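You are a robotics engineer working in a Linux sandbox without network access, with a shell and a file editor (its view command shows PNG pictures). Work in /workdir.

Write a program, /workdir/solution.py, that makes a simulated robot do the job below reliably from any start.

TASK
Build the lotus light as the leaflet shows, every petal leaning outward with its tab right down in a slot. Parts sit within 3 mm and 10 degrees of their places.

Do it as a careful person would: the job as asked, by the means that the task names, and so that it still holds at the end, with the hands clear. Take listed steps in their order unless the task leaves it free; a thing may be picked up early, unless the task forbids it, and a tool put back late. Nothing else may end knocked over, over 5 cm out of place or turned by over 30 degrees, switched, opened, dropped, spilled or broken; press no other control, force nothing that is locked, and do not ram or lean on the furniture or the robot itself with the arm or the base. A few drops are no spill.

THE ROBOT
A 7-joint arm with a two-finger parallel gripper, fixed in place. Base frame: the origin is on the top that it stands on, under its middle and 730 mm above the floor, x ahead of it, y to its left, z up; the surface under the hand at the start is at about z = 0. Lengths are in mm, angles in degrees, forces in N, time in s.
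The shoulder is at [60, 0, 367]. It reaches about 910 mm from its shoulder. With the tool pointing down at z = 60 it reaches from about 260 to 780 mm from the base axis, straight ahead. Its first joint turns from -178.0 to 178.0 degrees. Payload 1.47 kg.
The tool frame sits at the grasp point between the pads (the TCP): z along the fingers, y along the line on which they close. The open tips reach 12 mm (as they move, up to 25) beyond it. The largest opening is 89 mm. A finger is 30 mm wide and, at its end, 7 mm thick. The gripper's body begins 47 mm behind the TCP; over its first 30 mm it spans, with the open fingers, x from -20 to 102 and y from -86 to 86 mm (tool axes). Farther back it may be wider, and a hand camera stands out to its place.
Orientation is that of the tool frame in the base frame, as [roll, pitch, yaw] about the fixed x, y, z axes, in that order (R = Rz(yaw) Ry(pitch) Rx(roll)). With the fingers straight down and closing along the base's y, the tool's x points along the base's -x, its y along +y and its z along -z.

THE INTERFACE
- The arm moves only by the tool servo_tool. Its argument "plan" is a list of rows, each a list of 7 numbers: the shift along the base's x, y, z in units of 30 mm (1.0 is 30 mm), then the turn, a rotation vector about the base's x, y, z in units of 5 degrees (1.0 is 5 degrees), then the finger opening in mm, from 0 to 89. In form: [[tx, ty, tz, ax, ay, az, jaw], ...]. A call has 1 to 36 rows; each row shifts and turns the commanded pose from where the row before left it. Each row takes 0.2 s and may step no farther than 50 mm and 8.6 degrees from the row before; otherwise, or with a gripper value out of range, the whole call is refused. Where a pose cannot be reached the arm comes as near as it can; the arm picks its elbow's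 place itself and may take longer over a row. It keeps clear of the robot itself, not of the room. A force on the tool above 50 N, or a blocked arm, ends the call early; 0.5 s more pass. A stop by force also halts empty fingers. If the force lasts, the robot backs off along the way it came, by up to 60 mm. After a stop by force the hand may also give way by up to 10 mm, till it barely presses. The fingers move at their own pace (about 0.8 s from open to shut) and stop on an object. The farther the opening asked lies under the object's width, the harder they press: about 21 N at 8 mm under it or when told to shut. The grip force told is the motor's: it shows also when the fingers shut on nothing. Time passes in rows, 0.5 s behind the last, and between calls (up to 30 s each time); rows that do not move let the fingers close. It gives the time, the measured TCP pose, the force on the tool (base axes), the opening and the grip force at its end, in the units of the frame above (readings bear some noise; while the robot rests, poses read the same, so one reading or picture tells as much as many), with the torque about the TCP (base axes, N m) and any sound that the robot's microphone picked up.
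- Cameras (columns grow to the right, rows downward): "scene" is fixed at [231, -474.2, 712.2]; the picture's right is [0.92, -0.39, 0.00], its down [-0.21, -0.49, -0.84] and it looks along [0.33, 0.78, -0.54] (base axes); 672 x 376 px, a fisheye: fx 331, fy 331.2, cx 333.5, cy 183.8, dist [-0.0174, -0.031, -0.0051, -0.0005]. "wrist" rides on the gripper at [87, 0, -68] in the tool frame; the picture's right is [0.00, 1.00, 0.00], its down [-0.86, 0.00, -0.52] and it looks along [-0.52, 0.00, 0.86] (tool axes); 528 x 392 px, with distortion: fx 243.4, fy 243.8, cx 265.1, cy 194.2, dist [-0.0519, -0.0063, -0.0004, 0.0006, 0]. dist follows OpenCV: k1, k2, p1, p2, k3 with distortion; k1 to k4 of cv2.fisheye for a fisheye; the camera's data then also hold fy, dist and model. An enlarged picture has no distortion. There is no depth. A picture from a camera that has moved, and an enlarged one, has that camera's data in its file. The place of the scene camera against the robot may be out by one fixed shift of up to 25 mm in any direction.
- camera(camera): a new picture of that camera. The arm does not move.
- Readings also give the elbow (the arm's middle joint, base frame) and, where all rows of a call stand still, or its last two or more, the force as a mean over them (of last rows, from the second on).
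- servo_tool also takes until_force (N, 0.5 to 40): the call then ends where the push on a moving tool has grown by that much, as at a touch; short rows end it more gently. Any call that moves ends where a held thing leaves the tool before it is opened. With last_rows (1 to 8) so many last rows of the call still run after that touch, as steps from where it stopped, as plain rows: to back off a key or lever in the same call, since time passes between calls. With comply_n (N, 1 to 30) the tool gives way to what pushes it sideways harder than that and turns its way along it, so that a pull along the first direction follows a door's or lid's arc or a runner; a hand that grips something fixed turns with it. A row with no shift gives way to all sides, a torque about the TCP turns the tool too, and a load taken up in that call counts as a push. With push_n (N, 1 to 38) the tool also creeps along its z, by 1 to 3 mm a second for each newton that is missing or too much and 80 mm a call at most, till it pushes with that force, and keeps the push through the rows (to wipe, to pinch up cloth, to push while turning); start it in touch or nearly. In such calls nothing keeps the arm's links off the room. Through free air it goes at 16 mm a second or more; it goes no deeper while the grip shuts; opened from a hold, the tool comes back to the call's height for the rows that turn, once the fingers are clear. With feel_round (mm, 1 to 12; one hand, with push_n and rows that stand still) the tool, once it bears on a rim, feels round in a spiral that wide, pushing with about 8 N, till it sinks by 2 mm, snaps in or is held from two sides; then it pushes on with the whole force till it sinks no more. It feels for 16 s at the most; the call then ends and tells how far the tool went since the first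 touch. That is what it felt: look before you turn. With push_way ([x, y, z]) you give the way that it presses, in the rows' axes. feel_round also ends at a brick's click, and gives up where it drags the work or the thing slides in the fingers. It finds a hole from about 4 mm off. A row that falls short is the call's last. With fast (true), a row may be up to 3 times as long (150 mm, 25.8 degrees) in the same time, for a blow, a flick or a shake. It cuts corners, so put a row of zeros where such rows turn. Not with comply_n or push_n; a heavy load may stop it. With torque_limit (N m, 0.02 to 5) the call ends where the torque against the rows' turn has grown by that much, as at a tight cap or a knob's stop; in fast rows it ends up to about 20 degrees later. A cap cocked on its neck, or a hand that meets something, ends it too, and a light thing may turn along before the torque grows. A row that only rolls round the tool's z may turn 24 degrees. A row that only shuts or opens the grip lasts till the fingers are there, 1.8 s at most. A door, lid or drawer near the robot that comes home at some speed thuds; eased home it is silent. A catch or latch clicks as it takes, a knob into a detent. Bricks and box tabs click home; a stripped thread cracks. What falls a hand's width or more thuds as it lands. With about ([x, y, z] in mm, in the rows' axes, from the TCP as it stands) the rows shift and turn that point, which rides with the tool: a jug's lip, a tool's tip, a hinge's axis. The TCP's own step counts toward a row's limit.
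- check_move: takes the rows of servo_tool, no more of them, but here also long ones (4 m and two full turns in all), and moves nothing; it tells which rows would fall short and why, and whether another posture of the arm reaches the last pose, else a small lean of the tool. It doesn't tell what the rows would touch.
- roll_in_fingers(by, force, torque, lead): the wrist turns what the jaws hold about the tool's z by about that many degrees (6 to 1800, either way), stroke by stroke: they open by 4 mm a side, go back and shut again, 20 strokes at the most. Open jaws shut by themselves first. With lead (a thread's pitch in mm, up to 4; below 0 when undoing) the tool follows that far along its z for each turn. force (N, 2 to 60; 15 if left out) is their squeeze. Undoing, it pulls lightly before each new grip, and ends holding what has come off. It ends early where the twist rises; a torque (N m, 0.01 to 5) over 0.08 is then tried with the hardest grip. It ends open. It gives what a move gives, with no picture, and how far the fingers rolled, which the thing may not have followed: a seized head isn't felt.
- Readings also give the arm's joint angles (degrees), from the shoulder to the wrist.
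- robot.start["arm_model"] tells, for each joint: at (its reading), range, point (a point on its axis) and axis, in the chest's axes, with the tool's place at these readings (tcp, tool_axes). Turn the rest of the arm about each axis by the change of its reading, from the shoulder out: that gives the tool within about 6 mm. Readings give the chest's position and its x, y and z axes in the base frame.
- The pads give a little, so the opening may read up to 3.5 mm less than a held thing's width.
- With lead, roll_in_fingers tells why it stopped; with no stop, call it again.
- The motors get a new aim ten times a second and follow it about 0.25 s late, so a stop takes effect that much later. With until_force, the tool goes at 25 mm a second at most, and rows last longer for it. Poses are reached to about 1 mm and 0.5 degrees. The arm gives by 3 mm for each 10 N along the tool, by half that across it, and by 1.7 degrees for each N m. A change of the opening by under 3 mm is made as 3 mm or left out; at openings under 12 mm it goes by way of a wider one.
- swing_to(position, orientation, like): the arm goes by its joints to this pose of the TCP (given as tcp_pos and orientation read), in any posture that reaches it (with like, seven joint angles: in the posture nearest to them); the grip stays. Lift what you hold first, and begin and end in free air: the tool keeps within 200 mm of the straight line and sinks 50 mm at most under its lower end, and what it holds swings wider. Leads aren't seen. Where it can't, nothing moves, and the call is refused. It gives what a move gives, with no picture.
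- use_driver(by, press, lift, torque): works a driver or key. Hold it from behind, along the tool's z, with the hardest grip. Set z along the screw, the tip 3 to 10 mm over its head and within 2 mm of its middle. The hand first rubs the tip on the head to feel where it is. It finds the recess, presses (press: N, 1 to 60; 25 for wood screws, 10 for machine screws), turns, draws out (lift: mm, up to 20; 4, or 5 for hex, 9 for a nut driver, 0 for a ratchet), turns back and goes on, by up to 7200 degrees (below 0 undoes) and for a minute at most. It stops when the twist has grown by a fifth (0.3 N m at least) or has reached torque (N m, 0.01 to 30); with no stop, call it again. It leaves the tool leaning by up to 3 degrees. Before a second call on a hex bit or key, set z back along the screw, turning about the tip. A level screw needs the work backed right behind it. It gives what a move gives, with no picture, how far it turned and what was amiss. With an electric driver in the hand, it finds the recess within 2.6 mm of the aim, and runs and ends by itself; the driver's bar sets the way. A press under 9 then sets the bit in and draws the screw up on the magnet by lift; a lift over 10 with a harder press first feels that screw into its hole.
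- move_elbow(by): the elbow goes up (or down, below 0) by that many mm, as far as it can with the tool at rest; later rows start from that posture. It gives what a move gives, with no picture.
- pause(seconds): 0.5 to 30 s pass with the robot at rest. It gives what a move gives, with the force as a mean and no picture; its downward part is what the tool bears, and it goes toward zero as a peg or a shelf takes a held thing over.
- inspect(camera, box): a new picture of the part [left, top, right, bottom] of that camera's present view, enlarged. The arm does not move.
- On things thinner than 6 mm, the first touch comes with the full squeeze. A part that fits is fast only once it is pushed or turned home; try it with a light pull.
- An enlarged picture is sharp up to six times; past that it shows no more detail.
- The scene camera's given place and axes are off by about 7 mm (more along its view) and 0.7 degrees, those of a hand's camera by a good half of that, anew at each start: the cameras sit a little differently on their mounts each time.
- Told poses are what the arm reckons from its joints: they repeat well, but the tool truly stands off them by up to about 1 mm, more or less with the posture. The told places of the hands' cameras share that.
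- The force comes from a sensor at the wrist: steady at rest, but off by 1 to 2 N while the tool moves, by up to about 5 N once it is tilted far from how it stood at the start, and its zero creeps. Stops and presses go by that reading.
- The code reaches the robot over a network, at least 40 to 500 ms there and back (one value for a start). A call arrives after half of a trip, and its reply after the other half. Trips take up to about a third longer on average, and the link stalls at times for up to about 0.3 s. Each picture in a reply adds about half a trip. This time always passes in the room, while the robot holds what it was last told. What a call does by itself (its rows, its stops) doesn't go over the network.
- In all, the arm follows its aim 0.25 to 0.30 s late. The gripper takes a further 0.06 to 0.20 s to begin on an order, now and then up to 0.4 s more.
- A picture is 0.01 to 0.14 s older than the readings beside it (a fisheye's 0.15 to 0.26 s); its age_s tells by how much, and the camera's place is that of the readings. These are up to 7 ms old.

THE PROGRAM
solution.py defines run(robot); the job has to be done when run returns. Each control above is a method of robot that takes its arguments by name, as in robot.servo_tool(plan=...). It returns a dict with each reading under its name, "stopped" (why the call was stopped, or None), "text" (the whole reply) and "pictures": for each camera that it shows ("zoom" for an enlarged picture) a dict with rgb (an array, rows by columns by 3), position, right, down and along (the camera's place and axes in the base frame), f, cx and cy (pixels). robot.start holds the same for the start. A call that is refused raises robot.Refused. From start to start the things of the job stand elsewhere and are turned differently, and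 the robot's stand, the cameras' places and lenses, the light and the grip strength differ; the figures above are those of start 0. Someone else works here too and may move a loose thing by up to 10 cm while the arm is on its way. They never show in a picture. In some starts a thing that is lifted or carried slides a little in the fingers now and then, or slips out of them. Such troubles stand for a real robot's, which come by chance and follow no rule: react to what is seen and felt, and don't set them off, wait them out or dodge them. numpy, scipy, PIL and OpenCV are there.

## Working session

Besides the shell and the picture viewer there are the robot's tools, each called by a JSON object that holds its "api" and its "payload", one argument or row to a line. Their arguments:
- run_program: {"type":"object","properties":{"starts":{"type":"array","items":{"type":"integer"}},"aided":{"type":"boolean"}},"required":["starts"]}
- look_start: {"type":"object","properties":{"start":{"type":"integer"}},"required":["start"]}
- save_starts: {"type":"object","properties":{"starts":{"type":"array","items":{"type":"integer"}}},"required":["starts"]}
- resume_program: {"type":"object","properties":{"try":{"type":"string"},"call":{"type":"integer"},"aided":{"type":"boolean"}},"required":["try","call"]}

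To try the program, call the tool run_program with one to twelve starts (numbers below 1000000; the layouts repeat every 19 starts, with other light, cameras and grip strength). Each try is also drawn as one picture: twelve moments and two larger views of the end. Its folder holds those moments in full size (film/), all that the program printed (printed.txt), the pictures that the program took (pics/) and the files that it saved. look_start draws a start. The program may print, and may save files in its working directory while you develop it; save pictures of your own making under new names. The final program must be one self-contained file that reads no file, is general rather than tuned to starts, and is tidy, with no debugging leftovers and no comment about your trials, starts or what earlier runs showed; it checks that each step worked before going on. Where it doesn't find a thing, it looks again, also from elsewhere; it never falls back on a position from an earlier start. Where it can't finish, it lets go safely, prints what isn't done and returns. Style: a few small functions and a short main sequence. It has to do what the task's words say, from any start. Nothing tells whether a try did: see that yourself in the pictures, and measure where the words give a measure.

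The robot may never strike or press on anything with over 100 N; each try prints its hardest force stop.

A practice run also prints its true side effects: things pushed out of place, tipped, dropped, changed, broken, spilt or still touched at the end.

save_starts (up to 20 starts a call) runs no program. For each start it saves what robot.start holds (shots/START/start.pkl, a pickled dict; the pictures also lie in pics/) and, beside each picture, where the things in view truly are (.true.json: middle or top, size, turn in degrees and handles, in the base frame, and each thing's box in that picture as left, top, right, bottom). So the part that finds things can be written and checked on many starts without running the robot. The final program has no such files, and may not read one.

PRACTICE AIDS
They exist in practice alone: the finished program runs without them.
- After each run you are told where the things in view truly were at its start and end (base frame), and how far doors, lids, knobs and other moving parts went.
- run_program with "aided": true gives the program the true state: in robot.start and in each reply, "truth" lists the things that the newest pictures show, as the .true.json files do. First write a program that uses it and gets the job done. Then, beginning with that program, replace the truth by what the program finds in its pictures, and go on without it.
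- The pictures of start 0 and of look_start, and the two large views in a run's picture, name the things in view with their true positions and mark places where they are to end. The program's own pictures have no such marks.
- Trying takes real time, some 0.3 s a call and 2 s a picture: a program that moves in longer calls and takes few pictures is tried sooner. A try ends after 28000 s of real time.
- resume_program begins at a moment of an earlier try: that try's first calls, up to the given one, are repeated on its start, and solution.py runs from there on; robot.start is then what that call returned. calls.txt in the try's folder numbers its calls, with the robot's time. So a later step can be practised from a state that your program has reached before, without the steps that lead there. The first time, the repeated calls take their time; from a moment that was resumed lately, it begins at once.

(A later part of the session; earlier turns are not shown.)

View /workdir/pics/m_wrist0.png

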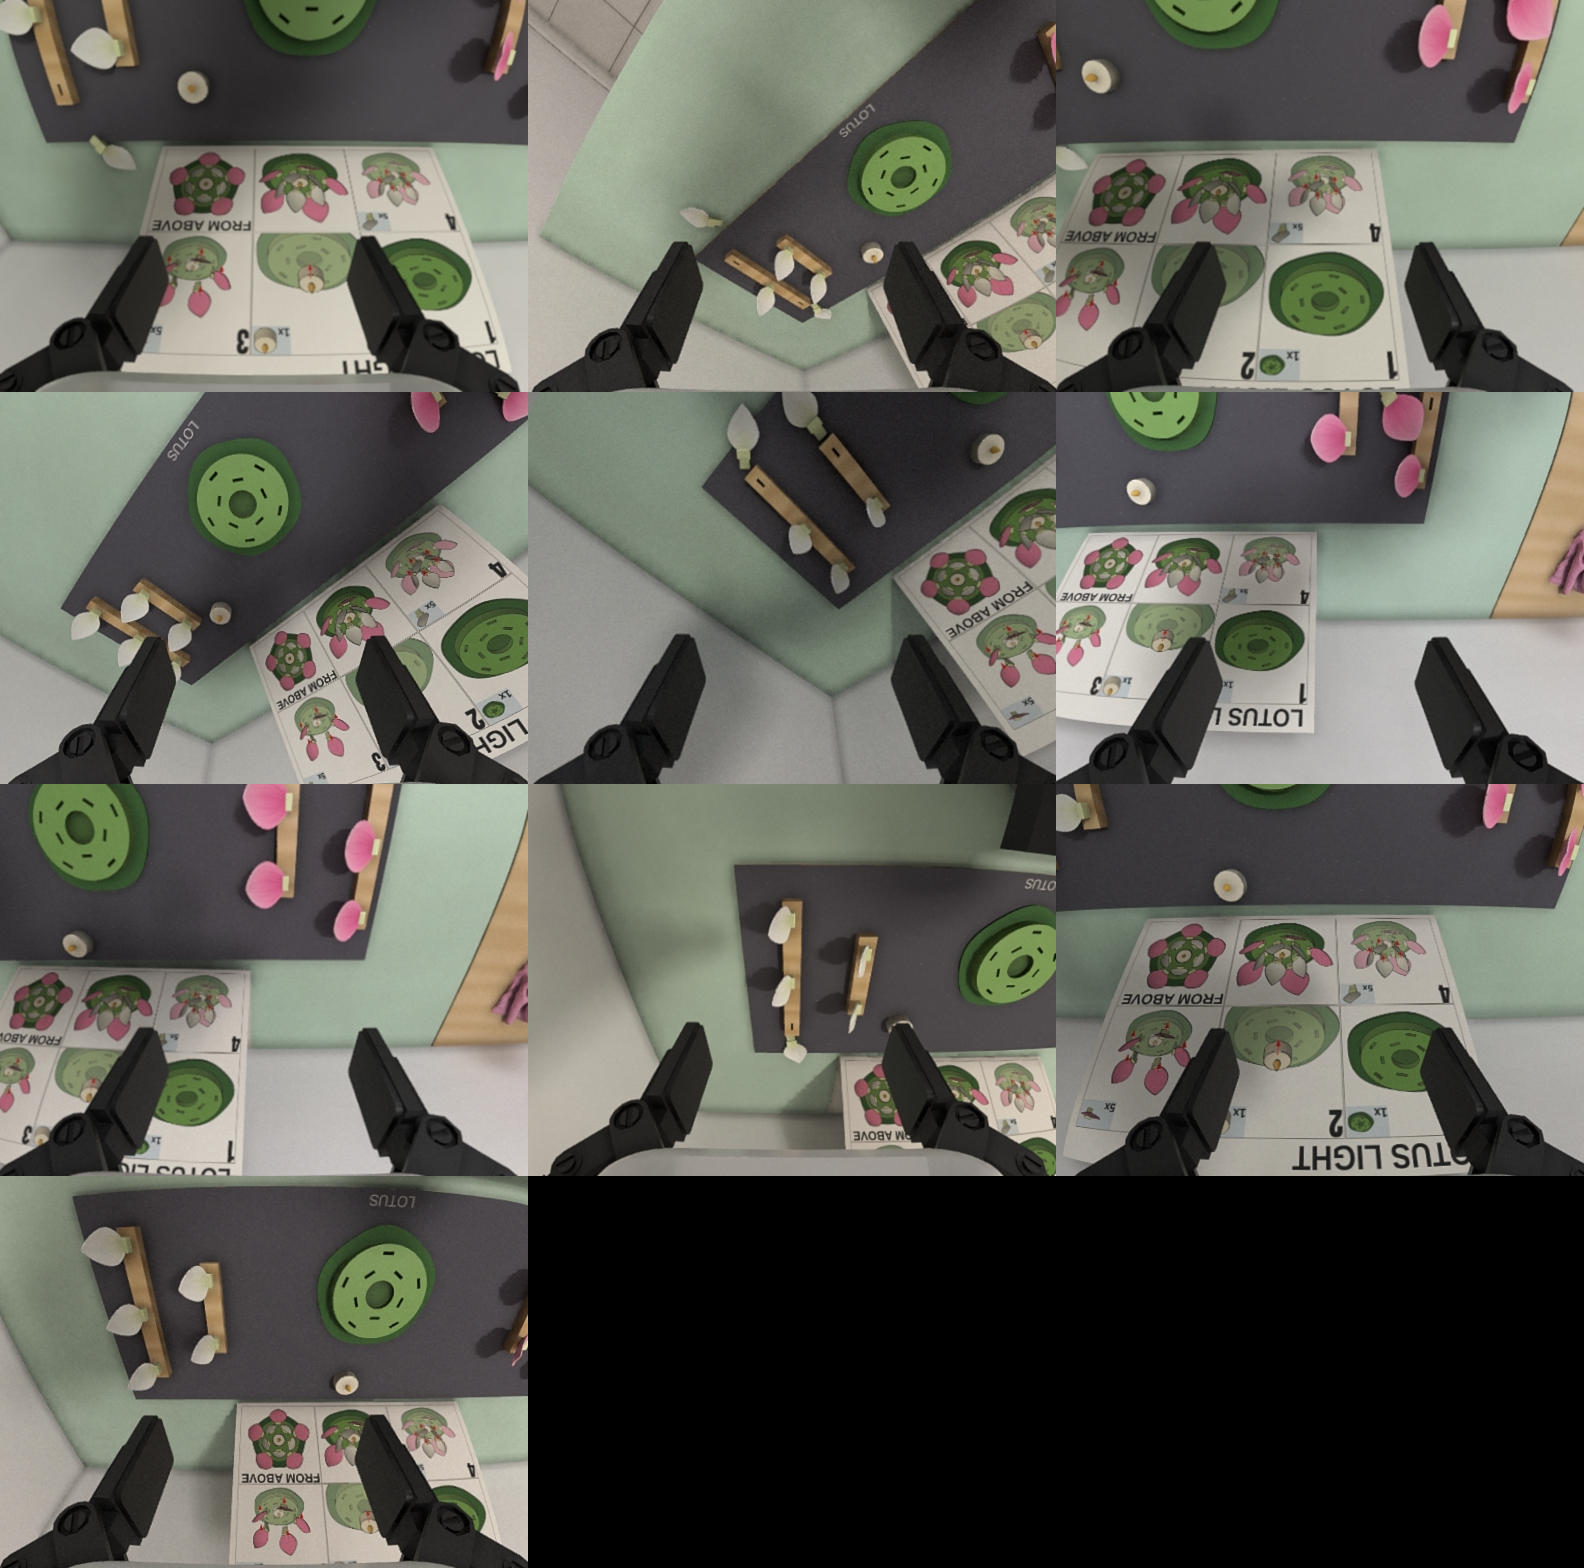

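View /workdir/pics/m_scene0.png

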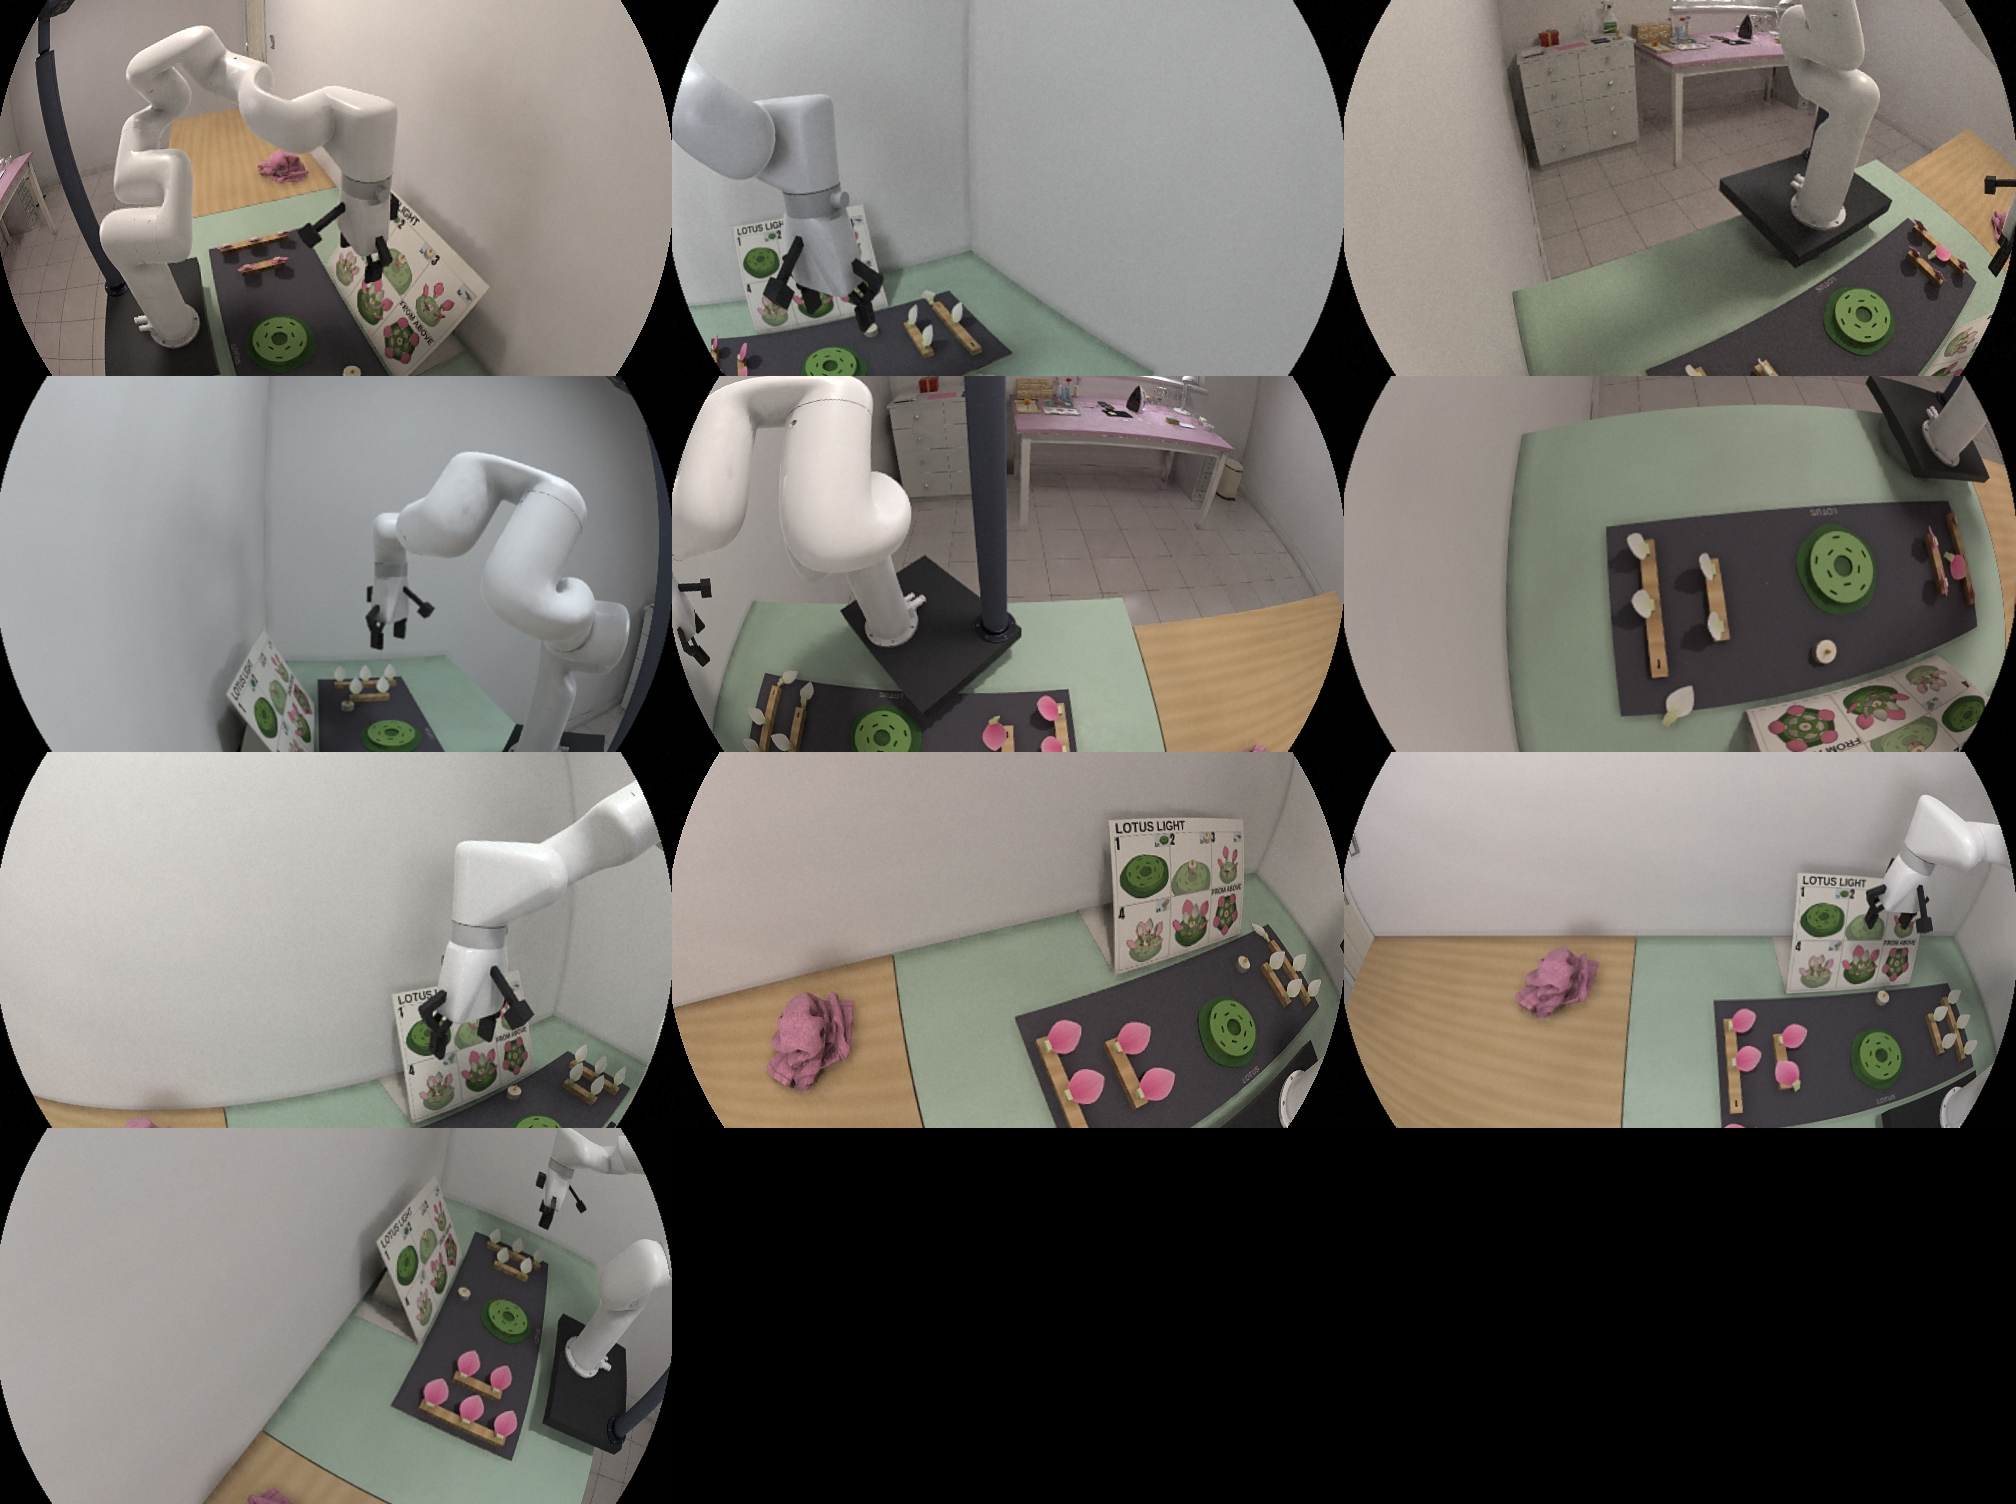

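```bash
mkdir -p /workdir/dev; cd /workdir; cat > dev/lib0.py <<'E'
import numpy as np, cv2, pickle, json
from scipy.spatial.transform import Rotation as Rot
def rot(rpy): return Rot.from_euler('xyz', rpy, degrees=True).as_matrix()
def Rz(a): return Rot.from_euler('z', a, degrees=True).as_matrix()
def Ry(a): return Rot.from_euler('y', a, degrees=True).as_matrix()
def Rx(a): return Rot.from_euler('x', a, degrees=True).as_matrix()
DOWN=np.diag([-1.,1,-1])
CAM=np.array([87.,0,-68]); CAL=np.array([-0.5178,0,0.8556])
class Arm:
    def __init__(s, robot):
        s.r=robot; s.last=robot.start; s.jaw=min(89,robot.start['width']); s.log=[]
    @property
    def p(s): return np.array(s.last['tcp_pos'],float)
    @property
    def R(s): return rot(s.last['orientation'])
    def rows(s,p,R,jaw=None,step=45,turn=8):
        jaw=s.jaw if jaw is None else jaw
        d=np.array(p,float)-s.p; w=Rot.from_matrix(R@s.R.T).as_rotvec(degrees=True)
        n=int(max(1,np.ceil(np.linalg.norm(d)/step),np.ceil(np.linalg.norm(w)/turn)))
        return [[*(d/n/30),*(w/n/5),jaw] for _ in range(n)]
    def go(s,p,R=None,jaw=None,step=45,turn=8,**kw):
        R=s.R if R is None else R
        rows=s.rows(p,R,jaw,step,turn)
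        if jaw is not None: s.jaw=jaw
        for i in range(0,len(rows),36):
            s.last=s.r.servo_tool(plan=[[float(v) for v in r] for r in rows[i:i+36]],**kw)
            if s.last['stopped']: print('STOP',s.last['stopped']); break
        return s.last
    def view(s,target,dist,R):
        return s.go(np.array(target,float)-R@(CAL*dist+CAM),R)
    def snap(s,name,box=None):
        r=s.r.camera(camera='wrist') if box is None else s.r.inspect(camera='wrist',box=[float(b) for b in box])
        pic=list(r['pictures'].values())[0] if box is None else r['pictures']['zoom']
        pic=dict(pic); pic['tcp']=s.p; pic['R']=s.R; pic['width']=s.last['width']; pic['joints']=s.last.get('joint angles'); pic['truth']=r.get('truth')
        pickle.dump(pic,open(name+'.pkl','wb')); cv2.imwrite(name+'.png',pic['rgb'][...,::-1])
        return pic
def zbox(u,v,k): return [u-264/k,v-196/k,u+264/k,v+196/k]
E
cat dev/lib0.py > solution.py; cat >> solution.py <<'E'
def run(robot):
    a=Arm(robot)
    print(robot.start.keys()); print(robot.start.get('truth'))
    r=a.view([580,-100,133],330,Ry(-20)@DOWN); print(r['text']); print(r.keys(), r['pictures'].keys())
    a.snap('leaf')
    a.go(a.p+[0,0,0],jaw=89)
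    for i,(u,v) in enumerate([(160,130),(265,130),(370,130),(160,260),(265,260),(370,260)]):
        p=a.snap(f'leaf{i}',zbox(u,v,3.2))
    print({k:(v if k!='rgb' else v.shape) for k,v in p.items() if k!='truth'})
    r=a.view([289,-100,26],230,Ry(20)@DOWN); print(r['text'])
    a.snap('base'); a.snap('basez',zbox(265,194,2))
    r=a.view([359,137,40],200,DOWN); print(r['text'])
    a.snap('pk0'); a.snap('pk0z',zbox(265,194,3))
    r=a.view([359,137,40],220,Ry(-35)@DOWN); print(r['text'])
    a.snap('pk1'); a.snap('pk1z',zbox(265,194,3))
    r=a.view([359,137,40],220,Rz(90)@Ry(-25)@DOWN); print(r['text'])
    a.snap('pk2'); a.snap('pk2z',zbox(265,194,3))
    a.go(a.p+[0,0,60])
    r=a.view([359,-340,45],220,Ry(-35)@DOWN); print(r['text'])
    a.snap('wh1'); a.snap('wh1z',zbox(265,194,3))
    r=a.view([359,-340,45],220,Rz(-90)@Ry(-25)@DOWN); print(r['text'])
    a.snap('wh2'); a.snap('wh2z',zbox(265,194,3))
E
```

```text
(no output)
```

{"api": "run_program", "payload": {
  "starts": [9],
  "aided": true
}}

```text
start 9: the program ran to its end; ended at 32 s after 28 calls; force stops 0; side effects: none; picture: runs/003_start9/film.png
truly, at the start (base frame, mm): electric tea light middle [440.0, -120.0, 25.0], turned -164.0 degrees; pink lotus petal middle [224.0, 247.0, 40.0], turned -90.0 degrees; pink lotus petal middle [314.0, 247.0, 40.0], turned -90.0 degrees; pink lotus petal middle [404.0, 247.0, 40.0], turned -90.0 degrees; pink lotus petal middle [269.0, 137.0, 40.0], turned -90.0 degrees; pink lotus petal middle [359.0, 137.0, 40.0], turned -90.0 degrees; white lotus petal middle [224.0, -440.0, 45.0], turned -90.0 degrees; white lotus petal middle [314.0, -440.0, 45.0], turned -90.0 degrees; white lotus petal middle [404.0, -440.0,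 45.0], turned -90.0 degrees; white lotus petal middle [269.0, -340.0, 45.0], turned -90.0 degrees; white lotus petal middle [359.0, -340.0, 45.0], turned -90.0 degrees; lotus base middle [289.0, -100.0, 16.0], turned -90.0 degrees; lotus project board middle [324.0, -100.0, 11.0], turned -90.0 degrees; lotus leaflet middle [589.0, -100.0, 133.0], turned -90.0 degrees
truly, at the end (base frame, mm): electric tea light middle [440.0, -120.0, 25.0], turned -164.0 degrees; pink lotus petal middle [224.0, 247.0, 40.0], turned -90.0 degrees; pink lotus petal middle [314.0, 247.0, 40.0], turned -90.0 degrees; pink lotus petal middle [404.0, 247.0, 40.0], turned -90.0 degrees; pink lotus petal middle [269.0, 137.0, 40.0], turned -90.0 degrees; pink lotus petal middle [359.0, 137.0, 40.0], turned -90.0 degrees; white lotus petal middle [224.0, -440.0, 45.0], turned -90.0 degrees; white lotus petal middle [314.0, -440.0, 45.0], turned -90.0 degrees; white lotus petal middle [404.0, -440.0, 45.0], turned -90.0 degrees; white lotus petal middle [269.0, -340.0, 45.0], turned -90.0 degrees; white lotus petal middle [359.0, -340.0, 45.0], turned -90.0 degrees; lotus base middle [289.0, -100.0, 16.0], turned -90.0 degrees; lotus project board middle [324.0, -100.0, 11.0], turned -90.0 degrees; lotus leaflet middle [589.0, -100.0, 133.0], turned -90.0 degrees
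79.8, -19.9, -179.9]
force: [0.2, -0.3, -0.3]
ft_torque: [0.03, 0.05, -0.01]
width: 88.8
finger_force: 0.0
joint angles: [-48.9, -7.2, 31.6, 154.0, -3.3, 51.0, 164.3]
elbow: [86.0, 12.0, 663.0]
joints allow a turn about the tool's z of: [10.0, -340.0]
chest position: [-0.1, 0.1, 367.0]
chest axes: [[1.0, 0.0, 0.0], [0.0, 1.0, 0.0], [0.0, 0.0, 1.0]]
t: 12.3
tcp_pos: [342.8, 136.3, 143.5]
orientation: [-179.7, 0.0, 179.8]
force: [0.5, 0.5, 0.3]
ft_torque: [-0.08, 0.06, 0.0]
width: 88.8
finger_force: 0.0
joint angles: [-45.5, -23.2, 79.0, 157.9, 42.5, 34.6, 175.6]
elbow: [22.1, 112.0, 639.9]
joints allow a turn about the tool's z of: [0.0, -360.0]
chest position: [-0.1, 0.1, 367.0]
chest axes: [[1.0, 0.0, 0.0], [0.0, 1.0, 0.0], [0.0, 0.0, 1.0]]
t: 14.7
tcp_pos: [331.8, 137.0, 140.6]
orientation: [-180.0, 5.4, 179.7]
force: [0.5, 0.2, -0.2]
ft_torque: [-0.03, 0.07, 0.0]
width: 88.8
finger_force: 0.0
joint angles: [-36.7, -26.3, 76.9, 162.9, 51.4, 28.8, 173.2]
elbow: [-4.9, 111.9, 635.0]
out of reach, approached as far as the arm can: row 1 (row 1: the arm would meet the robot's body; short by 4.0 mm and 2.0 degrees)
joints allow a turn about the tool's z of: [0.0, -360.0]
chest position: [-0.1, 0.1, 367.0]
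chest axes: [[1.0, 0.0, 0.0], [0.0, 1.0, 0.0], [0.0, 0.0, 1.0]]
t: 19.2
tcp_pos: [359.5, 60.4, 137.0]
orientation: [-179.9, 25.3, -89.9]
force: [0.6, -0.8, -0.1]
ft_torque: [0.08, 0.08, 0.04]
width: 88.8
finger_force: 0.0
joint angles: [-27.3, -4.2, 28.1, 159.3, 51.7, 35.7, 45.0]
elbow: [93.0, 11.1, 663.1]
joints allow a turn about the tool's z of: [130.0, -220.0]
chest position: [-0.1, 0.1, 367.0]
chest axes: [[1.0, 0.0, 0.0], [0.0, 1.0, 0.0], [0.0, 0.0, 1.0]]
t: 25.7
tcp_pos: [268.6, -339.2, 127.7]
orientation: [179.6, 34.8, 179.9]
force: [0.0, -0.5, 0.4]
ft_torque: [0.06, 0.04, 0.04]
width: 88.8
finger_force: 0.1
joint angles: [-57.0, 10.4, -11.7, 146.3, 76.9, 35.3, 42.2]
elbow: [107.0, -92.9, 646.0]
joints allow a turn about the tool's z of: [130.0, -210.0]
chest position: [-0.1, 0.1, 367.0]
chest axes: [[1.0, 0.0, 0.0], [0.0, 1.0, 0.0], [0.0, 0.0, 1.0]]
t: 31.0
tcp_pos: [357.6, -265.2, 142.4]
orientation: [-180.0, 25.3, 90.0]
force: [0.2, -0.2, -0.3]
ft_torque: [0.01, 0.03, -0.01]
width: 88.8
finger_force: 0.1
joint angles: [15.2, 30.0, -46.7, 124.5, 176.4, -22.5, 68.0]
elbow: [242.0, 10.0, 602.9]
joints allow a turn about the tool's z of: [100.0, -310.0]
chest position: [-0.1, 0.1, 367.0]
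chest axes: [[1.0, 0.0, 0.0], [0.0, 1.0, 0.0], [0.0, 0.0, 1.0]]
```

```bash
cd /workdir; ls runs/003_start9 runs/003_start9/*/ | head -120; head -60 runs/003_start9/printed.txt | cut -c1-1500; cat runs/003_start9/calls.txt | cut -c1-200
cat > dev/mont.py <<'E'
import sys
from PIL import Image
out,n=sys.argv[1],int(sys.argv[2]); ims=[Image.open(f).convert('RGB') for f in sys.argv[3:]]
w=max(i.width for i in ims);h=max(i.height for i in ims)
m=Image.new('RGB',(w*n,h*((len(ims)+n-1)//n)))
for k,i in enumerate(ims): m.paste(i,(w*(k%n),h*(k//n)))
m.save(out); print(m.size)
E
```

```text
runs/003_start9:
base.pkl
base.png
basez.pkl
basez.png
calls.txt
film
film.png
leaf.pkl
leaf.png
leaf0.pkl
leaf0.png
leaf1.pkl
leaf1.png
leaf2.pkl
leaf2.png
leaf3.pkl
leaf3.png
leaf4.pkl
leaf4.png
leaf5.pkl
leaf5.png
pics
pk0.pkl
pk0.png
pk0z.pkl
pk0z.png
pk1.pkl
pk1.png
pk1z.pkl
pk1z.png
pk2.pkl
pk2.png
pk2z.pkl
pk2z.png
printed.txt
solution.py
wh1.pkl
wh1.png
wh1z.pkl
wh1z.png
wh2.pkl
wh2.png
wh2z.pkl
wh2z.png

runs/003_start9/film/:
00_0s.png
01_5s.png
02_5s.png
03_12s.png
04_12s.png
05_19s.png
06_19s.png
07_26s.png
08_26s.png
09_31s.png
10_31s.png
11_32s.png

runs/003_start9/pics/:
000_scene.json
000_scene.png
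000_wrist.json
000_wrist.png
002_wrist.json
002_wrist.png
004_zoom.json
004_zoom.png
005_zoom.json
005_zoom.png
006_zoom.json
006_zoom.png
008_zoom.json
008_zoom.png
009_zoom.json
009_zoom.png
010_zoom.json
010_zoom.png
012_wrist.json
012_wrist.png
013_zoom.json
013_zoom.png
016_wrist.json
016_wrist.png
017_zoom.json
017_zoom.png
019_wrist.json
019_wrist.png
020_zoom.json
020_zoom.png
023_wrist.json
023_wrist.png
024_zoom.json
024_zoom.png
028_wrist.json
028_wrist.png
029_zoom.json
029_zoom.png
032_wrist.json
032_wrist.png
033_zoom.json
033_zoom.png
dict_keys(['stopped', 'text', 't', 'tcp_pos', 'orientation', 'force', 'ft_torque', 'width', 'finger_force', 'joint angles', 'elbow', 'chest position', 'chest axes', 'truth', 'pictures', 'arm_model'])
[{'name': 'electric tea light', 'centre': [440.0, -120.0, 25.0], 'size': [38.0, 38.0, 37.0], 'yaw': -164.0, 'tilt': 0, 'foot_top_z': [6.0, 43.0]}, {'name': 'pink lotus petal', 'centre': [224.0, 247.0, 40.0], 'size': [52.0, 56.0, 66.0], 'yaw': -90.0, 'tilt': 2, 'foot_top_z': [6.0, 75.0]}, {'name': 'pink lotus petal', 'centre': [314.0, 247.0, 40.0], 'size': [52.0, 56.0, 66.0], 'yaw': -90.0, 'tilt': 2, 'foot_top_z': [6.0, 75.0]}, {'name': 'pink lotus petal', 'centre': [404.0, 247.0, 40.0], 'size': [52.0, 56.0, 66.0], 'yaw': -90.0, 'tilt': 2, 'foot_top_z': [6.0, 75.0]}, {'name': 'pink lotus petal', 'centre': [269.0, 137.0, 40.0], 'size': [52.0, 56.0, 66.0], 'yaw': -90.0, 'tilt': 2, 'foot_top_z': [6.0, 75.0]}, {'name': 'pink lotus petal', 'centre': [359.0, 137.0, 40.0], 'size': [52.0, 56.0, 66.0], 'yaw': -90.0, 'tilt': 2, 'foot_top_z': [6.0, 75.0]}, {'name': 'white lotus petal', 'centre': [224.0, -440.0, 45.0], 'size': [26.0, 42.0, 75.0], 'yaw': -90.0, 'tilt': 2, 'foot_top_z': [7.0, 83.0]}, {'name': 'white lotus petal', 'centre': [314.0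, -440.0, 45.0], 'size': [26.0, 42.0, 75.0], 'yaw': -90.0, 'tilt': 2, 'foot_top_z': [7.0, 83.0]}, {'name': 'white lotus petal', 'centre': [404.0, -440.0, 45.0], 'size': [26.0, 42.0, 75.0], 'yaw': -90.0, 'tilt': 2, 'foot_top_z': [7.0, 83.0]}, {'name': 'white lotus petal', 'centre': [269.0, -340.0, 45.0], 'size': [26.0, 42.0, 75.0], 'yaw': -90.0, 'tilt': 2, 'foot_top_z': [7.0, 83.0]}, {'name': 'white lotus petal', 'centre': [359.0, -340.0, 45.0], 'siz
t: 1.7
tcp_pos: [428.3, -99.8, 305.4]
orientation: [-180.0, 19.7, -179.8]
force: [0.2, 0.0, -0.1]
ft_torque: [0.0, 0.02, 0.0]
width: 88.8
finger_force: 0.1
joint angles: [-36.5, -29.8, 19.0, 153.0, 25.1, 39.0, 144.1]
elbow: [-12.0, 74.9, 646.3]
joints allow a turn about the tool's z of: [60.0, -360.0]
chest position: [-0.1, 0.1, 367.0]
chest axes: [[1.0, 0.0, 0.0], [0.0, 1.0, 0.0], [0.0, 0.0, 1.0]]
dict_keys(['stopped', 'text', 't', 'tcp_pos', 'orientation', 'force', 'ft_torque', 'width', 'finger_force', 'joint angles', 'elbow', "joints allow a turn about the tool's z of", 'chest position', 'chest axes', 'truth', 'pictures']) dict_keys([])
{'position': array([ 324.1, -100.8,  339.8]), 'right': array([-0.0023,  1.    ,  0.0037]), 'down': array([ 0.6295, -0.0014,  0.777 ]), 'along': array([ 0.777 ,  0.0041, -0.6295]), 'f': 731.0, 'cx': -67.5, 'cy': -12.3, 'age_s': 0.029, 'rgb': (393, 528, 3), 'tcp': array([ 428. , -100.6,  305.4]), 'R': array([[-0.94087934, -0.00292773,  0.33872925],
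       [-0.00164215,  0.99999032,  0.00408185],
       [-0.33873792,  0.00328429, -0.94087504]]), 'width': 88.8, 'joints': [-36.4, -29.8, 18.8, 153.1, 25.3, 39.0, 143.8]}
t: 9.0
tcp_pos: [302.1, -99.4, 157.7]
orientation: [-179.8, -19.9, -179.9]
force: [0.2, -0.3, -0.3]
ft_torque: [0.03, 0.05, -0.01]
width: 88.8
finger_force: 0.0
joint angles: [-48.9, -7.2, 31.6, 154.0, -3.3, 51.0, 164.3]
elbow: [86.0, 12.0, 663.0]
joints allow a turn about the tool's z of: [10.0, -340.0]
chest position: [-0.1, 0.1, 367.0]
chest axes: [[1.0, 0.0, 0.0], [0.0, 1.0, 0.0], [0.0, 0.0, 1.0]]
t: 12.3
tcp_pos: [342.8, 136.3, 143.5]
orientation: [-179.7, 0.0, 179.8]
force: [0.5, 0.5, 0.3]
ft_torque: [-0.08, 0.06, 0.0]
width: 88.8
finger_force: 0.0
joint angles: [-45.5, -23.2, 79.0, 157.9, 42.5, 34.6, 175.6]
elbow: [22.1, 112.0, 639.9]
joints allow a turn about the tool's z of: [0.0, -360.0]
chest position: [-0.1, 0.1, 367.0]
chest axes: [[1.0, 0.0, 0.0], [0.0, 1.0, 0.0], [0.0, 0.0, 1.0]]
t: 14.7
tcp_pos: [331.8, 137.0, 140.6]
orientation: [-180.0, 5.4, 179.7]
force: [0.5, 0.2, -0.2]
ft_torque: [-0.03, 0.07, 0.0]
width: 88.8
finger_force: 0.0
joint angles: [-36.7, -26.3, 76.9, 162.9, 51.4, 28.8, 173.2]
elbow: [-4.9, 111.9, 635.0]
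out of reach, approached as far as the arm can: row 1 (row 1: the arm would meet the robot's body; short by 4.0 mm and 2.0 degrees)
joints allow a turn about the tool's z of: [0.0, -360.0]
chest position: [-0.1, 0.1, 367.0]
chest axes: [[1.0, 0.0, 0.0], [0.0, 1.0, 0.0], [0.0, 0.0, 1.0]]
t: 19.2
tcp_pos: [359.5, 60.4, 137.0]
orientation: [-179.9, 25.3, -89.9]
force: [0.6, -0.8, -0.1]
ft_torque: [0.08, 0.08, 0.04]
1 1.7 s servo_tool
2 2.1 s camera
3 3.4 s servo_tool
4 3.8 s inspect
5 4.4 s inspect
6 5.0 s inspect
7 5.6 s inspect
8 6.2 s inspect
9 6.8 s inspect
10 9.0 s servo_tool
11 9.4 s camera
12 9.9 s inspect
13 12.3 s servo_tool
14 12.8 s camera
15 13.3 s inspect
16 14.7 s servo_tool
17 15.1 s camera
18 15.7 s inspect
19 19.2 s servo_tool
20 19.6 s camera
21 20.1 s inspect
22 21.6 s servo_tool
23 25.7 s servo_tool
24 26.1 s camera
25 26.7 s inspect
26 31.0 s servo_tool
27 31.4 s camera
28 32.0 s inspect
```

```bash
cd /workdir/runs/003_start9; python3 -c "
from PIL import Image
for i in range(6): Image.open(f'leaf{i}.png').rotate(180).save(f'/tmp/l{i}.png')
"; python3 ../../dev/mont.py /tmp/a.png 3 /tmp/l5.png /tmp/l4.png /tmp/l3.png /tmp/l2.png /tmp/l1.png /tmp/l0.png; python3 ../../dev/mont.py /tmp/b.png 3 basez.png pk0z.png pk1z.png pk2z.png wh1z.png wh2z.png
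```

```text
(1584, 786)
(1584, 786)
```

View /tmp/a.png

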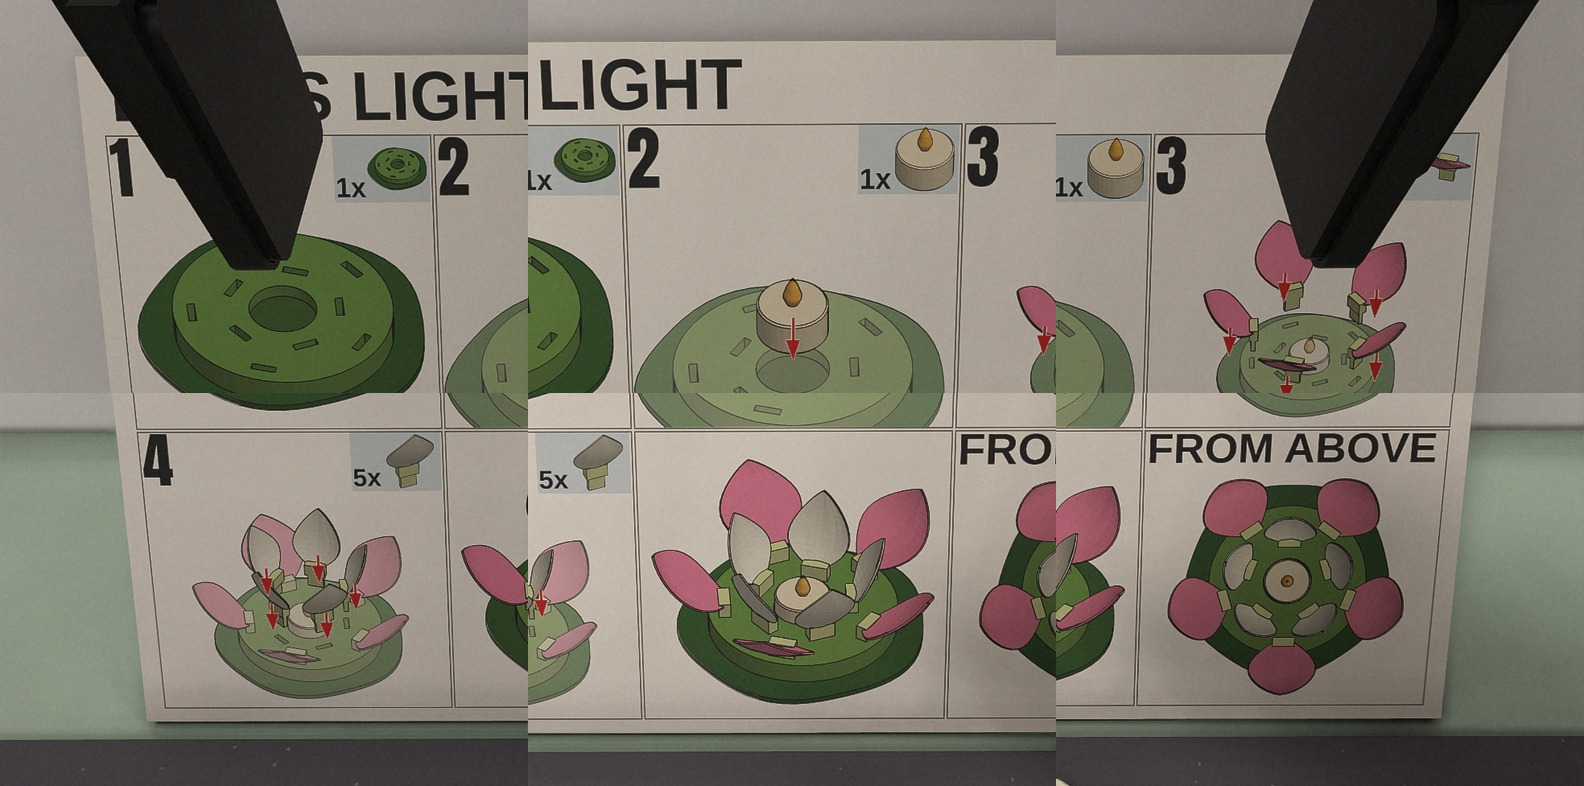

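View /tmp/b.png

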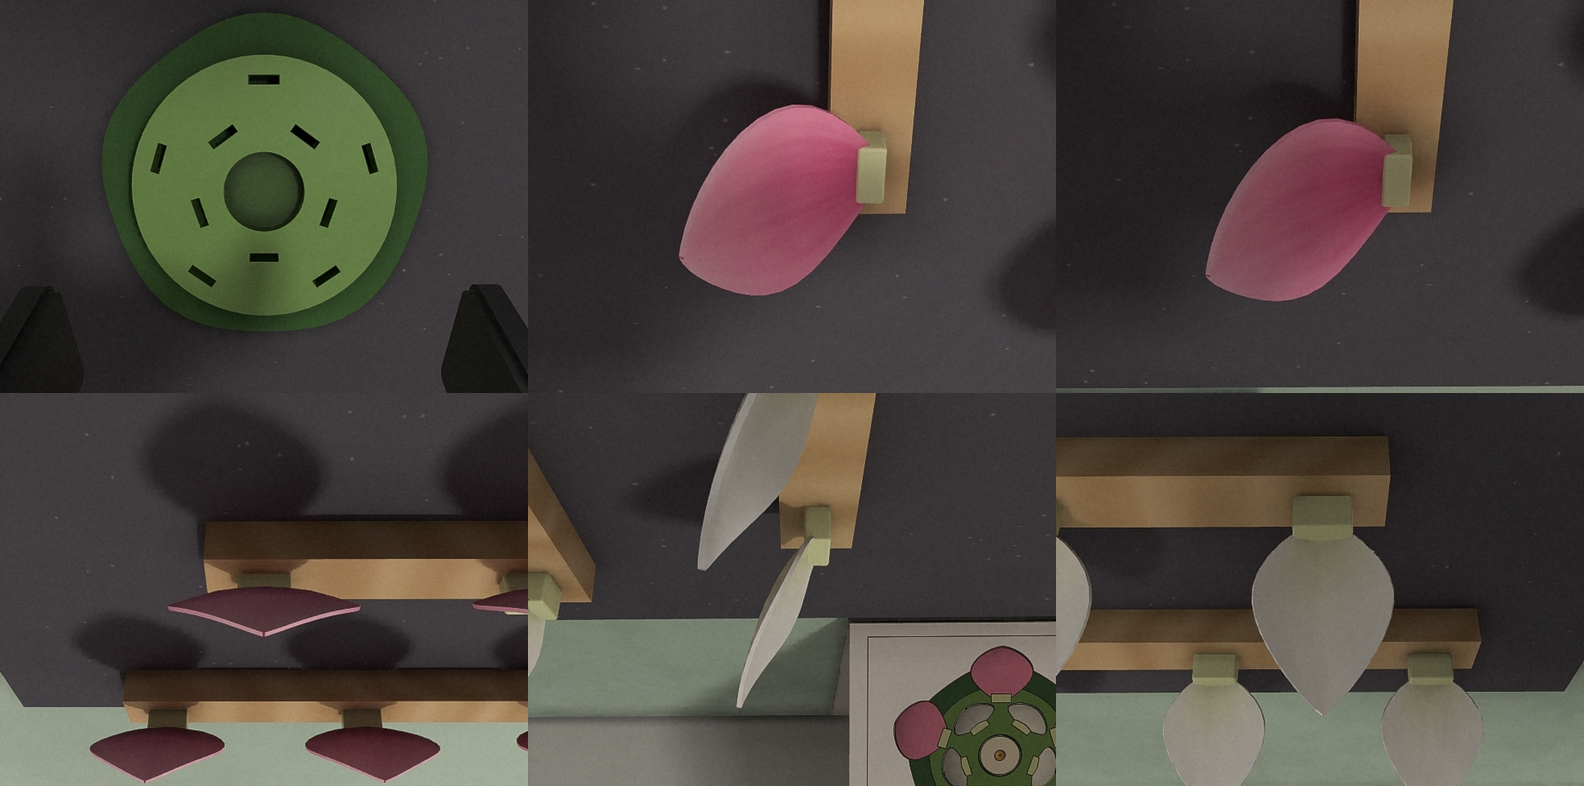

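```bash
cd /workdir; python3 - <<'E'
import pickle,numpy as np,sys
sys.path.insert(0,'dev'); from lib0 import *
np.set_printoptions(precision=3,suppress=True)
for s in range(0,19,3):
    d=pickle.load(open(f'shots/{s}/start.pkl','rb')); p=d['pictures']['wrist']; R=rot(d['orientation'])
    print(s,R.T@(p['position']-d['tcp_pos']),R.T@p['along'],R.T@p['right'],p['f'],p['cx'],p['cy'],p['dist'], d['arm_model']['range'][0], d['chest position'])
E
cat dev/lib0.py > solution.py; cat >> solution.py <<'E'
def scene_snap(a,name,P,k):
    c=a.r.start['pictures']['scene']; d=np.array(P)-c['position']; x=np.array([d@c['right'],d@c['down'],d@c['along']])
    uv=cv2.fisheye.projectPoints(x.reshape(1,1,3),np.zeros(3),np.zeros(3),np.array([[c['f'],0,c['cx']],[0,c['fy'],c['cy']],[0,0,1]]),c['dist'])[0].ravel()
    r=a.r.inspect(camera='scene',box=[float(v) for v in (uv[0]-188/k,uv[1]-188/k,uv[0]+188/k,uv[1]+188/k)])
    pic=dict(r['pictures']['zoom']); pic['tcp']=a.p; pic['R']=a.R; pic['width']=a.last['width']
    pickle.dump(pic,open(name+'.pkl','wb')); cv2.imwrite(name+'.png',pic['rgb'][...,::-1])
def run(robot):
    a=Arm(robot)
    c=robot.start['pictures']['scene']
    al=c['along'].copy(); 
    P=c['position']+al*420; print(P)
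    z=-c['down']*-1
    for nm,ax in (('y',1),('x',0),('ym',-1)):
        z=c['down']; 
        if nm=='y': y=al; x=np.cross(y,z)
        elif nm=='ym': y=-al; x=np.cross(y,z)
        else: x=-al; y=np.cross(z,x)
        R=np.c_[x,y,z]; R=Rot.from_matrix(R).as_matrix()
        try:
            r=robot.swing_to(position=[float(v) for v in P+z*40],orientation=[float(v) for v in Rot.from_matrix(R).as_euler('xyz',degrees=True)]); a.last=r; print(r['text'])
        except robot.Refused as e: print('refused',e); continue
        for jaw in ((89,50,26,0) if nm=='x' else (89,20)):
            a.go(a.p,jaw=jaw); a.last=robot.pause(seconds=0.5); print(nm,jaw,a.last['width'],a.p,a.last['finger_force'])
            scene_snap(a,f'g{nm}{jaw}w',a.p-a.R[:,2]*80,1.5)
            scene_snap(a,f'g{nm}{jaw}',a.p-a.R[:,2]*20,3.5)
            if nm=='x': a.snap(f'w{jaw}')
    for p,R in (([233,0,55],DOWN),([233,0,55],Rz(180)@DOWN),([345,0,55],Ry(-30)@DOWN),([345,0,55],Ry(-30)@Rz(180)@DOWN),([819,-144,25],DOWN)):
        d=np.array(p)-a.p; w=Rot.from_matrix(R@a.R.T).as_rotvec(degrees=True)
        r=robot.check_move(plan=[[*map(float,d/30),*map(float,w/5),30]]); print(r)
E
```

```text
0 [ 86.2    0.05 -67.7 ] [-0.518  0.001  0.856] [ 0.001  1.    -0.001] 243.4 265.1 194.2 [-0.052 -0.006 -0.     0.001  0.   ] [-175.0, 175.0] [-0.0, 0.1, 367.0]
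3 [ 86.202  -0.499 -67.7  ] [-0.516  0.     0.857] [ 0.  1. -0.] 243.4 265.1 194.2 [-0.052 -0.006 -0.     0.001  0.   ] [-175.0, 175.0] [0.3, 0.0, 366.9]
6 [ 86.3  -0.1 -67.4] [-0.518  0.001  0.856] [0.002 1.    0.   ] 243.4 265.1 194.2 [-0.052 -0.006 -0.     0.001  0.   ] [-175.0, 175.0] [-0.0, 0.2, 367.2]
9 [ 86.1   0.2 -67.6] [-0.517  0.     0.856] [-0.001  1.    -0.001] 243.4 265.1 194.2 [-0.052 -0.006 -0.     0.001  0.   ] [-175.0, 175.0] [-0.1, 0.1, 367.0]
12 [ 86.4   0.3 -67.8] [-0.516 -0.002  0.857] [-0.     1.     0.002] 243.4 265.1 194.2 [-0.052 -0.006 -0.     0.001  0.   ] [-175.0, 175.0] [0.0, -0.1, 366.9]
15 [ 87.2   0.5 -67.5] [-0.517  0.002  0.856] [ 0.001  1.    -0.002] 243.4 265.1 194.2 [-0.052 -0.006 -0.     0.001  0.   ] [-175.0, 175.0] [-0.2, 0.0, 367.0]
18 [ 85.7  -0.2 -67.2] [-0.518  0.001  0.855] [ 0.001  1.    -0.001] 243.4 265.1 194.2 [-0.052 -0.006 -0.     0.001  0.   ] [-175.0, 175.0] [-0.0, -0.0, 366.9]
```

{"api": "run_program", "payload": {
  "starts": [1]
}}

```text
start 1: the program ran to its end; ended at 40 s after 44 calls; force stops 0; side effects: none; picture: runs/004_start1/film.png
truly, at the start (base frame, mm): electric tea light middle [618.0, -61.0, 25.0], turned -45.0 degrees; pink lotus petal middle [160.0, 156.0, 40.0], turned -45.0 degrees; pink lotus petal middle [204.0, 212.0, 22.0], turned -170.0 degrees; pink lotus petal middle [288.0, 284.0, 40.0], turned -45.0 degrees; pink lotus petal middle [270.0, 110.0, 40.0], turned -45.0 degrees; pink lotus petal middle [334.0, 174.0, 40.0], turned -45.0 degrees; white lotus petal middle [545.0, -378.0, 4.0], turned -108.0 degrees; white lotus petal middle [710.0, -266.0, 45.0], turned -45.0 degrees; white lotus petal middle [819.0, -144.0, 9.0], turned 35.0 degrees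; white lotus petal middle [607.0, -227.0, 45.0], turned -45.0 degrees; white lotus petal middle [671.0, -163.0, 45.0], turned -45.0 degrees; lotus base middle [452.0, -43.0, 16.0], turned -45.0 degrees; lotus project board middle [477.0, -18.0, 11.0], turned -45.0 degrees
truly, at the end (base frame, mm): electric tea light middle [618.0, -61.0, 25.0], turned -45.0 degrees; pink lotus petal middle [160.0, 156.0, 40.0], turned -45.0 degrees; pink lotus petal middle [204.0, 212.0, 22.0], turned -170.0 degrees; pink lotus petal middle [288.0, 284.0, 40.0], turned -45.0 degrees; pink lotus petal middle [270.0, 110.0, 40.0], turned -45.0 degrees; pink lotus petal middle [334.0, 174.0, 40.0], turned -45.0 degrees; white lotus petal middle [545.0, -378.0, 4.0], turned -108.0 degrees; white lotus petal middle [710.0, -266.0, 45.0], turned -45.0 degrees; white lotus petal middle [819.0, -144.0, 9.0], turned 35.0 degrees; white lotus petal middle [607.0, -227.0, 45.0], turned -45.0 degrees; white lotus petal middle [671.0, -163.0, 45.0], turned -45.0 degrees
79.686 -415.344  453.77 ]
t: 6.1
tcp_pos: [469.4, -417.3, 414.7]
orientation: [-164.9, -0.1, 101.0]
force: [0.1, 0.2, 0.0]
ft_torque: [-0.04, 0.0, 0.01]
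width: 88.8
finger_force: 0.0
joint angles: [-62.1, 39.4, 42.6, 53.4, -35.5, 106.5, -132.0]
elbow: [192.9, -174.1, 569.0]
chest position: [0.0, -0.1, 367.0]
chest axes: [[1.0, 0.0, 0.0], [0.0, 1.0, 0.0], [0.0, 0.0, 1.0]]
y 89 88.8 [ 469.5 -417.2  414.8] 0.0
y 20 20.5 [ 469.5 -417.2  414.7] 0.0
t: 17.6
tcp_pos: [469.4, -417.3, 414.7]
orientation: [-180.0, -15.1, -168.8]
force: [0.0, -0.1, -0.1]
ft_torque: [0.03, 0.0, 0.0]
width: 20.5
finger_force: 0.0
joint angles: [-21.4, 37.0, -34.6, 55.7, 6.7, 99.7, 117.9]
elbow: [245.1, -105.2, 575.0]
chest position: [0.0, -0.1, 367.0]
chest axes: [[1.0, 0.0, 0.0], [0.0, 1.0, 0.0], [0.0, 0.0, 1.0]]
x 89 88.3 [ 469.8 -417.5  414.9] 0.1
x 50 49.7 [ 469.8 -417.5  414.9] 0.0
x 26 25.5 [ 469.8 -417.5  414.9] 0.0
x 0 0.0 [ 469.8 -417.5  414.9] 16.5
t: 32.6
tcp_pos: [469.9, -417.0, 414.8]
orientation: [165.1, -0.2, -78.9]
force: [0.3, 0.1, -0.1]
ft_torque: [-0.02, 0.03, 0.0]
width: 0.0
finger_force: 15.9
joint angles: [-53.5, 35.1, 23.9, 55.2, -24.4, 102.3, 43.5]
elbow: [200.9, -154.0, 579.0]
chest position: [0.0, -0.1, 367.0]
chest axes: [[1.0, 0.0, 0.0], [0.0, 1.0, 0.0], [0.0, 0.0, 1.0]]
ym 89 88.8 [ 469.9 -416.9  414.8] 0.0
ym 20 20.0 [ 469.9 -416.9  414.8] 0.0
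{'stopped': None, 'text': "would fall short: row 1 (row 1: the arm would meet the robot's body; short by 48.0 mm and 8.0 degrees; no clear posture reaches the last pose from here; it does with the tool turned by [-11.0, 11.0, 0.0] degrees about the base axes)", 'would fall short': "row 1 (row 1: the arm would meet the robot's body; short by 48.0 mm and 8.0 degrees; no clear posture reaches the last pose from here; it does with the tool turned by [-11.0, 11.0, 0.0] degrees about the base axes)", 'pictures': {}}
{'stopped': None, 'text': 'every row is in reach', 'every row is in reach': '', 'pictures': {}}
{'stopped': None, 'text': 'every row is in reach', 'every row is in reach': '', 'pictures': {}}
{'stopped': None, 'text': 'every row is in reach', 'every row is in reach': '', 'pictures': {}}
{'stopped': None, 'text': 'would fall short: row 1 (row 1: the arm is stretched; short by 135.0 mm and 23.0 degrees; no clear posture reaches the last pose from here)', 'would fall short': 'row 1 (row 1: the arm is stretched; short by 135.0 mm and 23.0 degrees; no clear posture reaches the last pose from here)', 'pictures': {}}
```

```bash
cd /workdir/runs/004_start1; python3 ../../dev/mont.py /tmp/a.png 3 gy89w.png gx89w.png gx26w.png gy20.png gx89.png gx26.png; python3 ../../dev/mont.py /tmp/b.png 2 w89.png w50.png w26.png w0.png
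```

```text
(2016, 1344)
(1056, 784)
```

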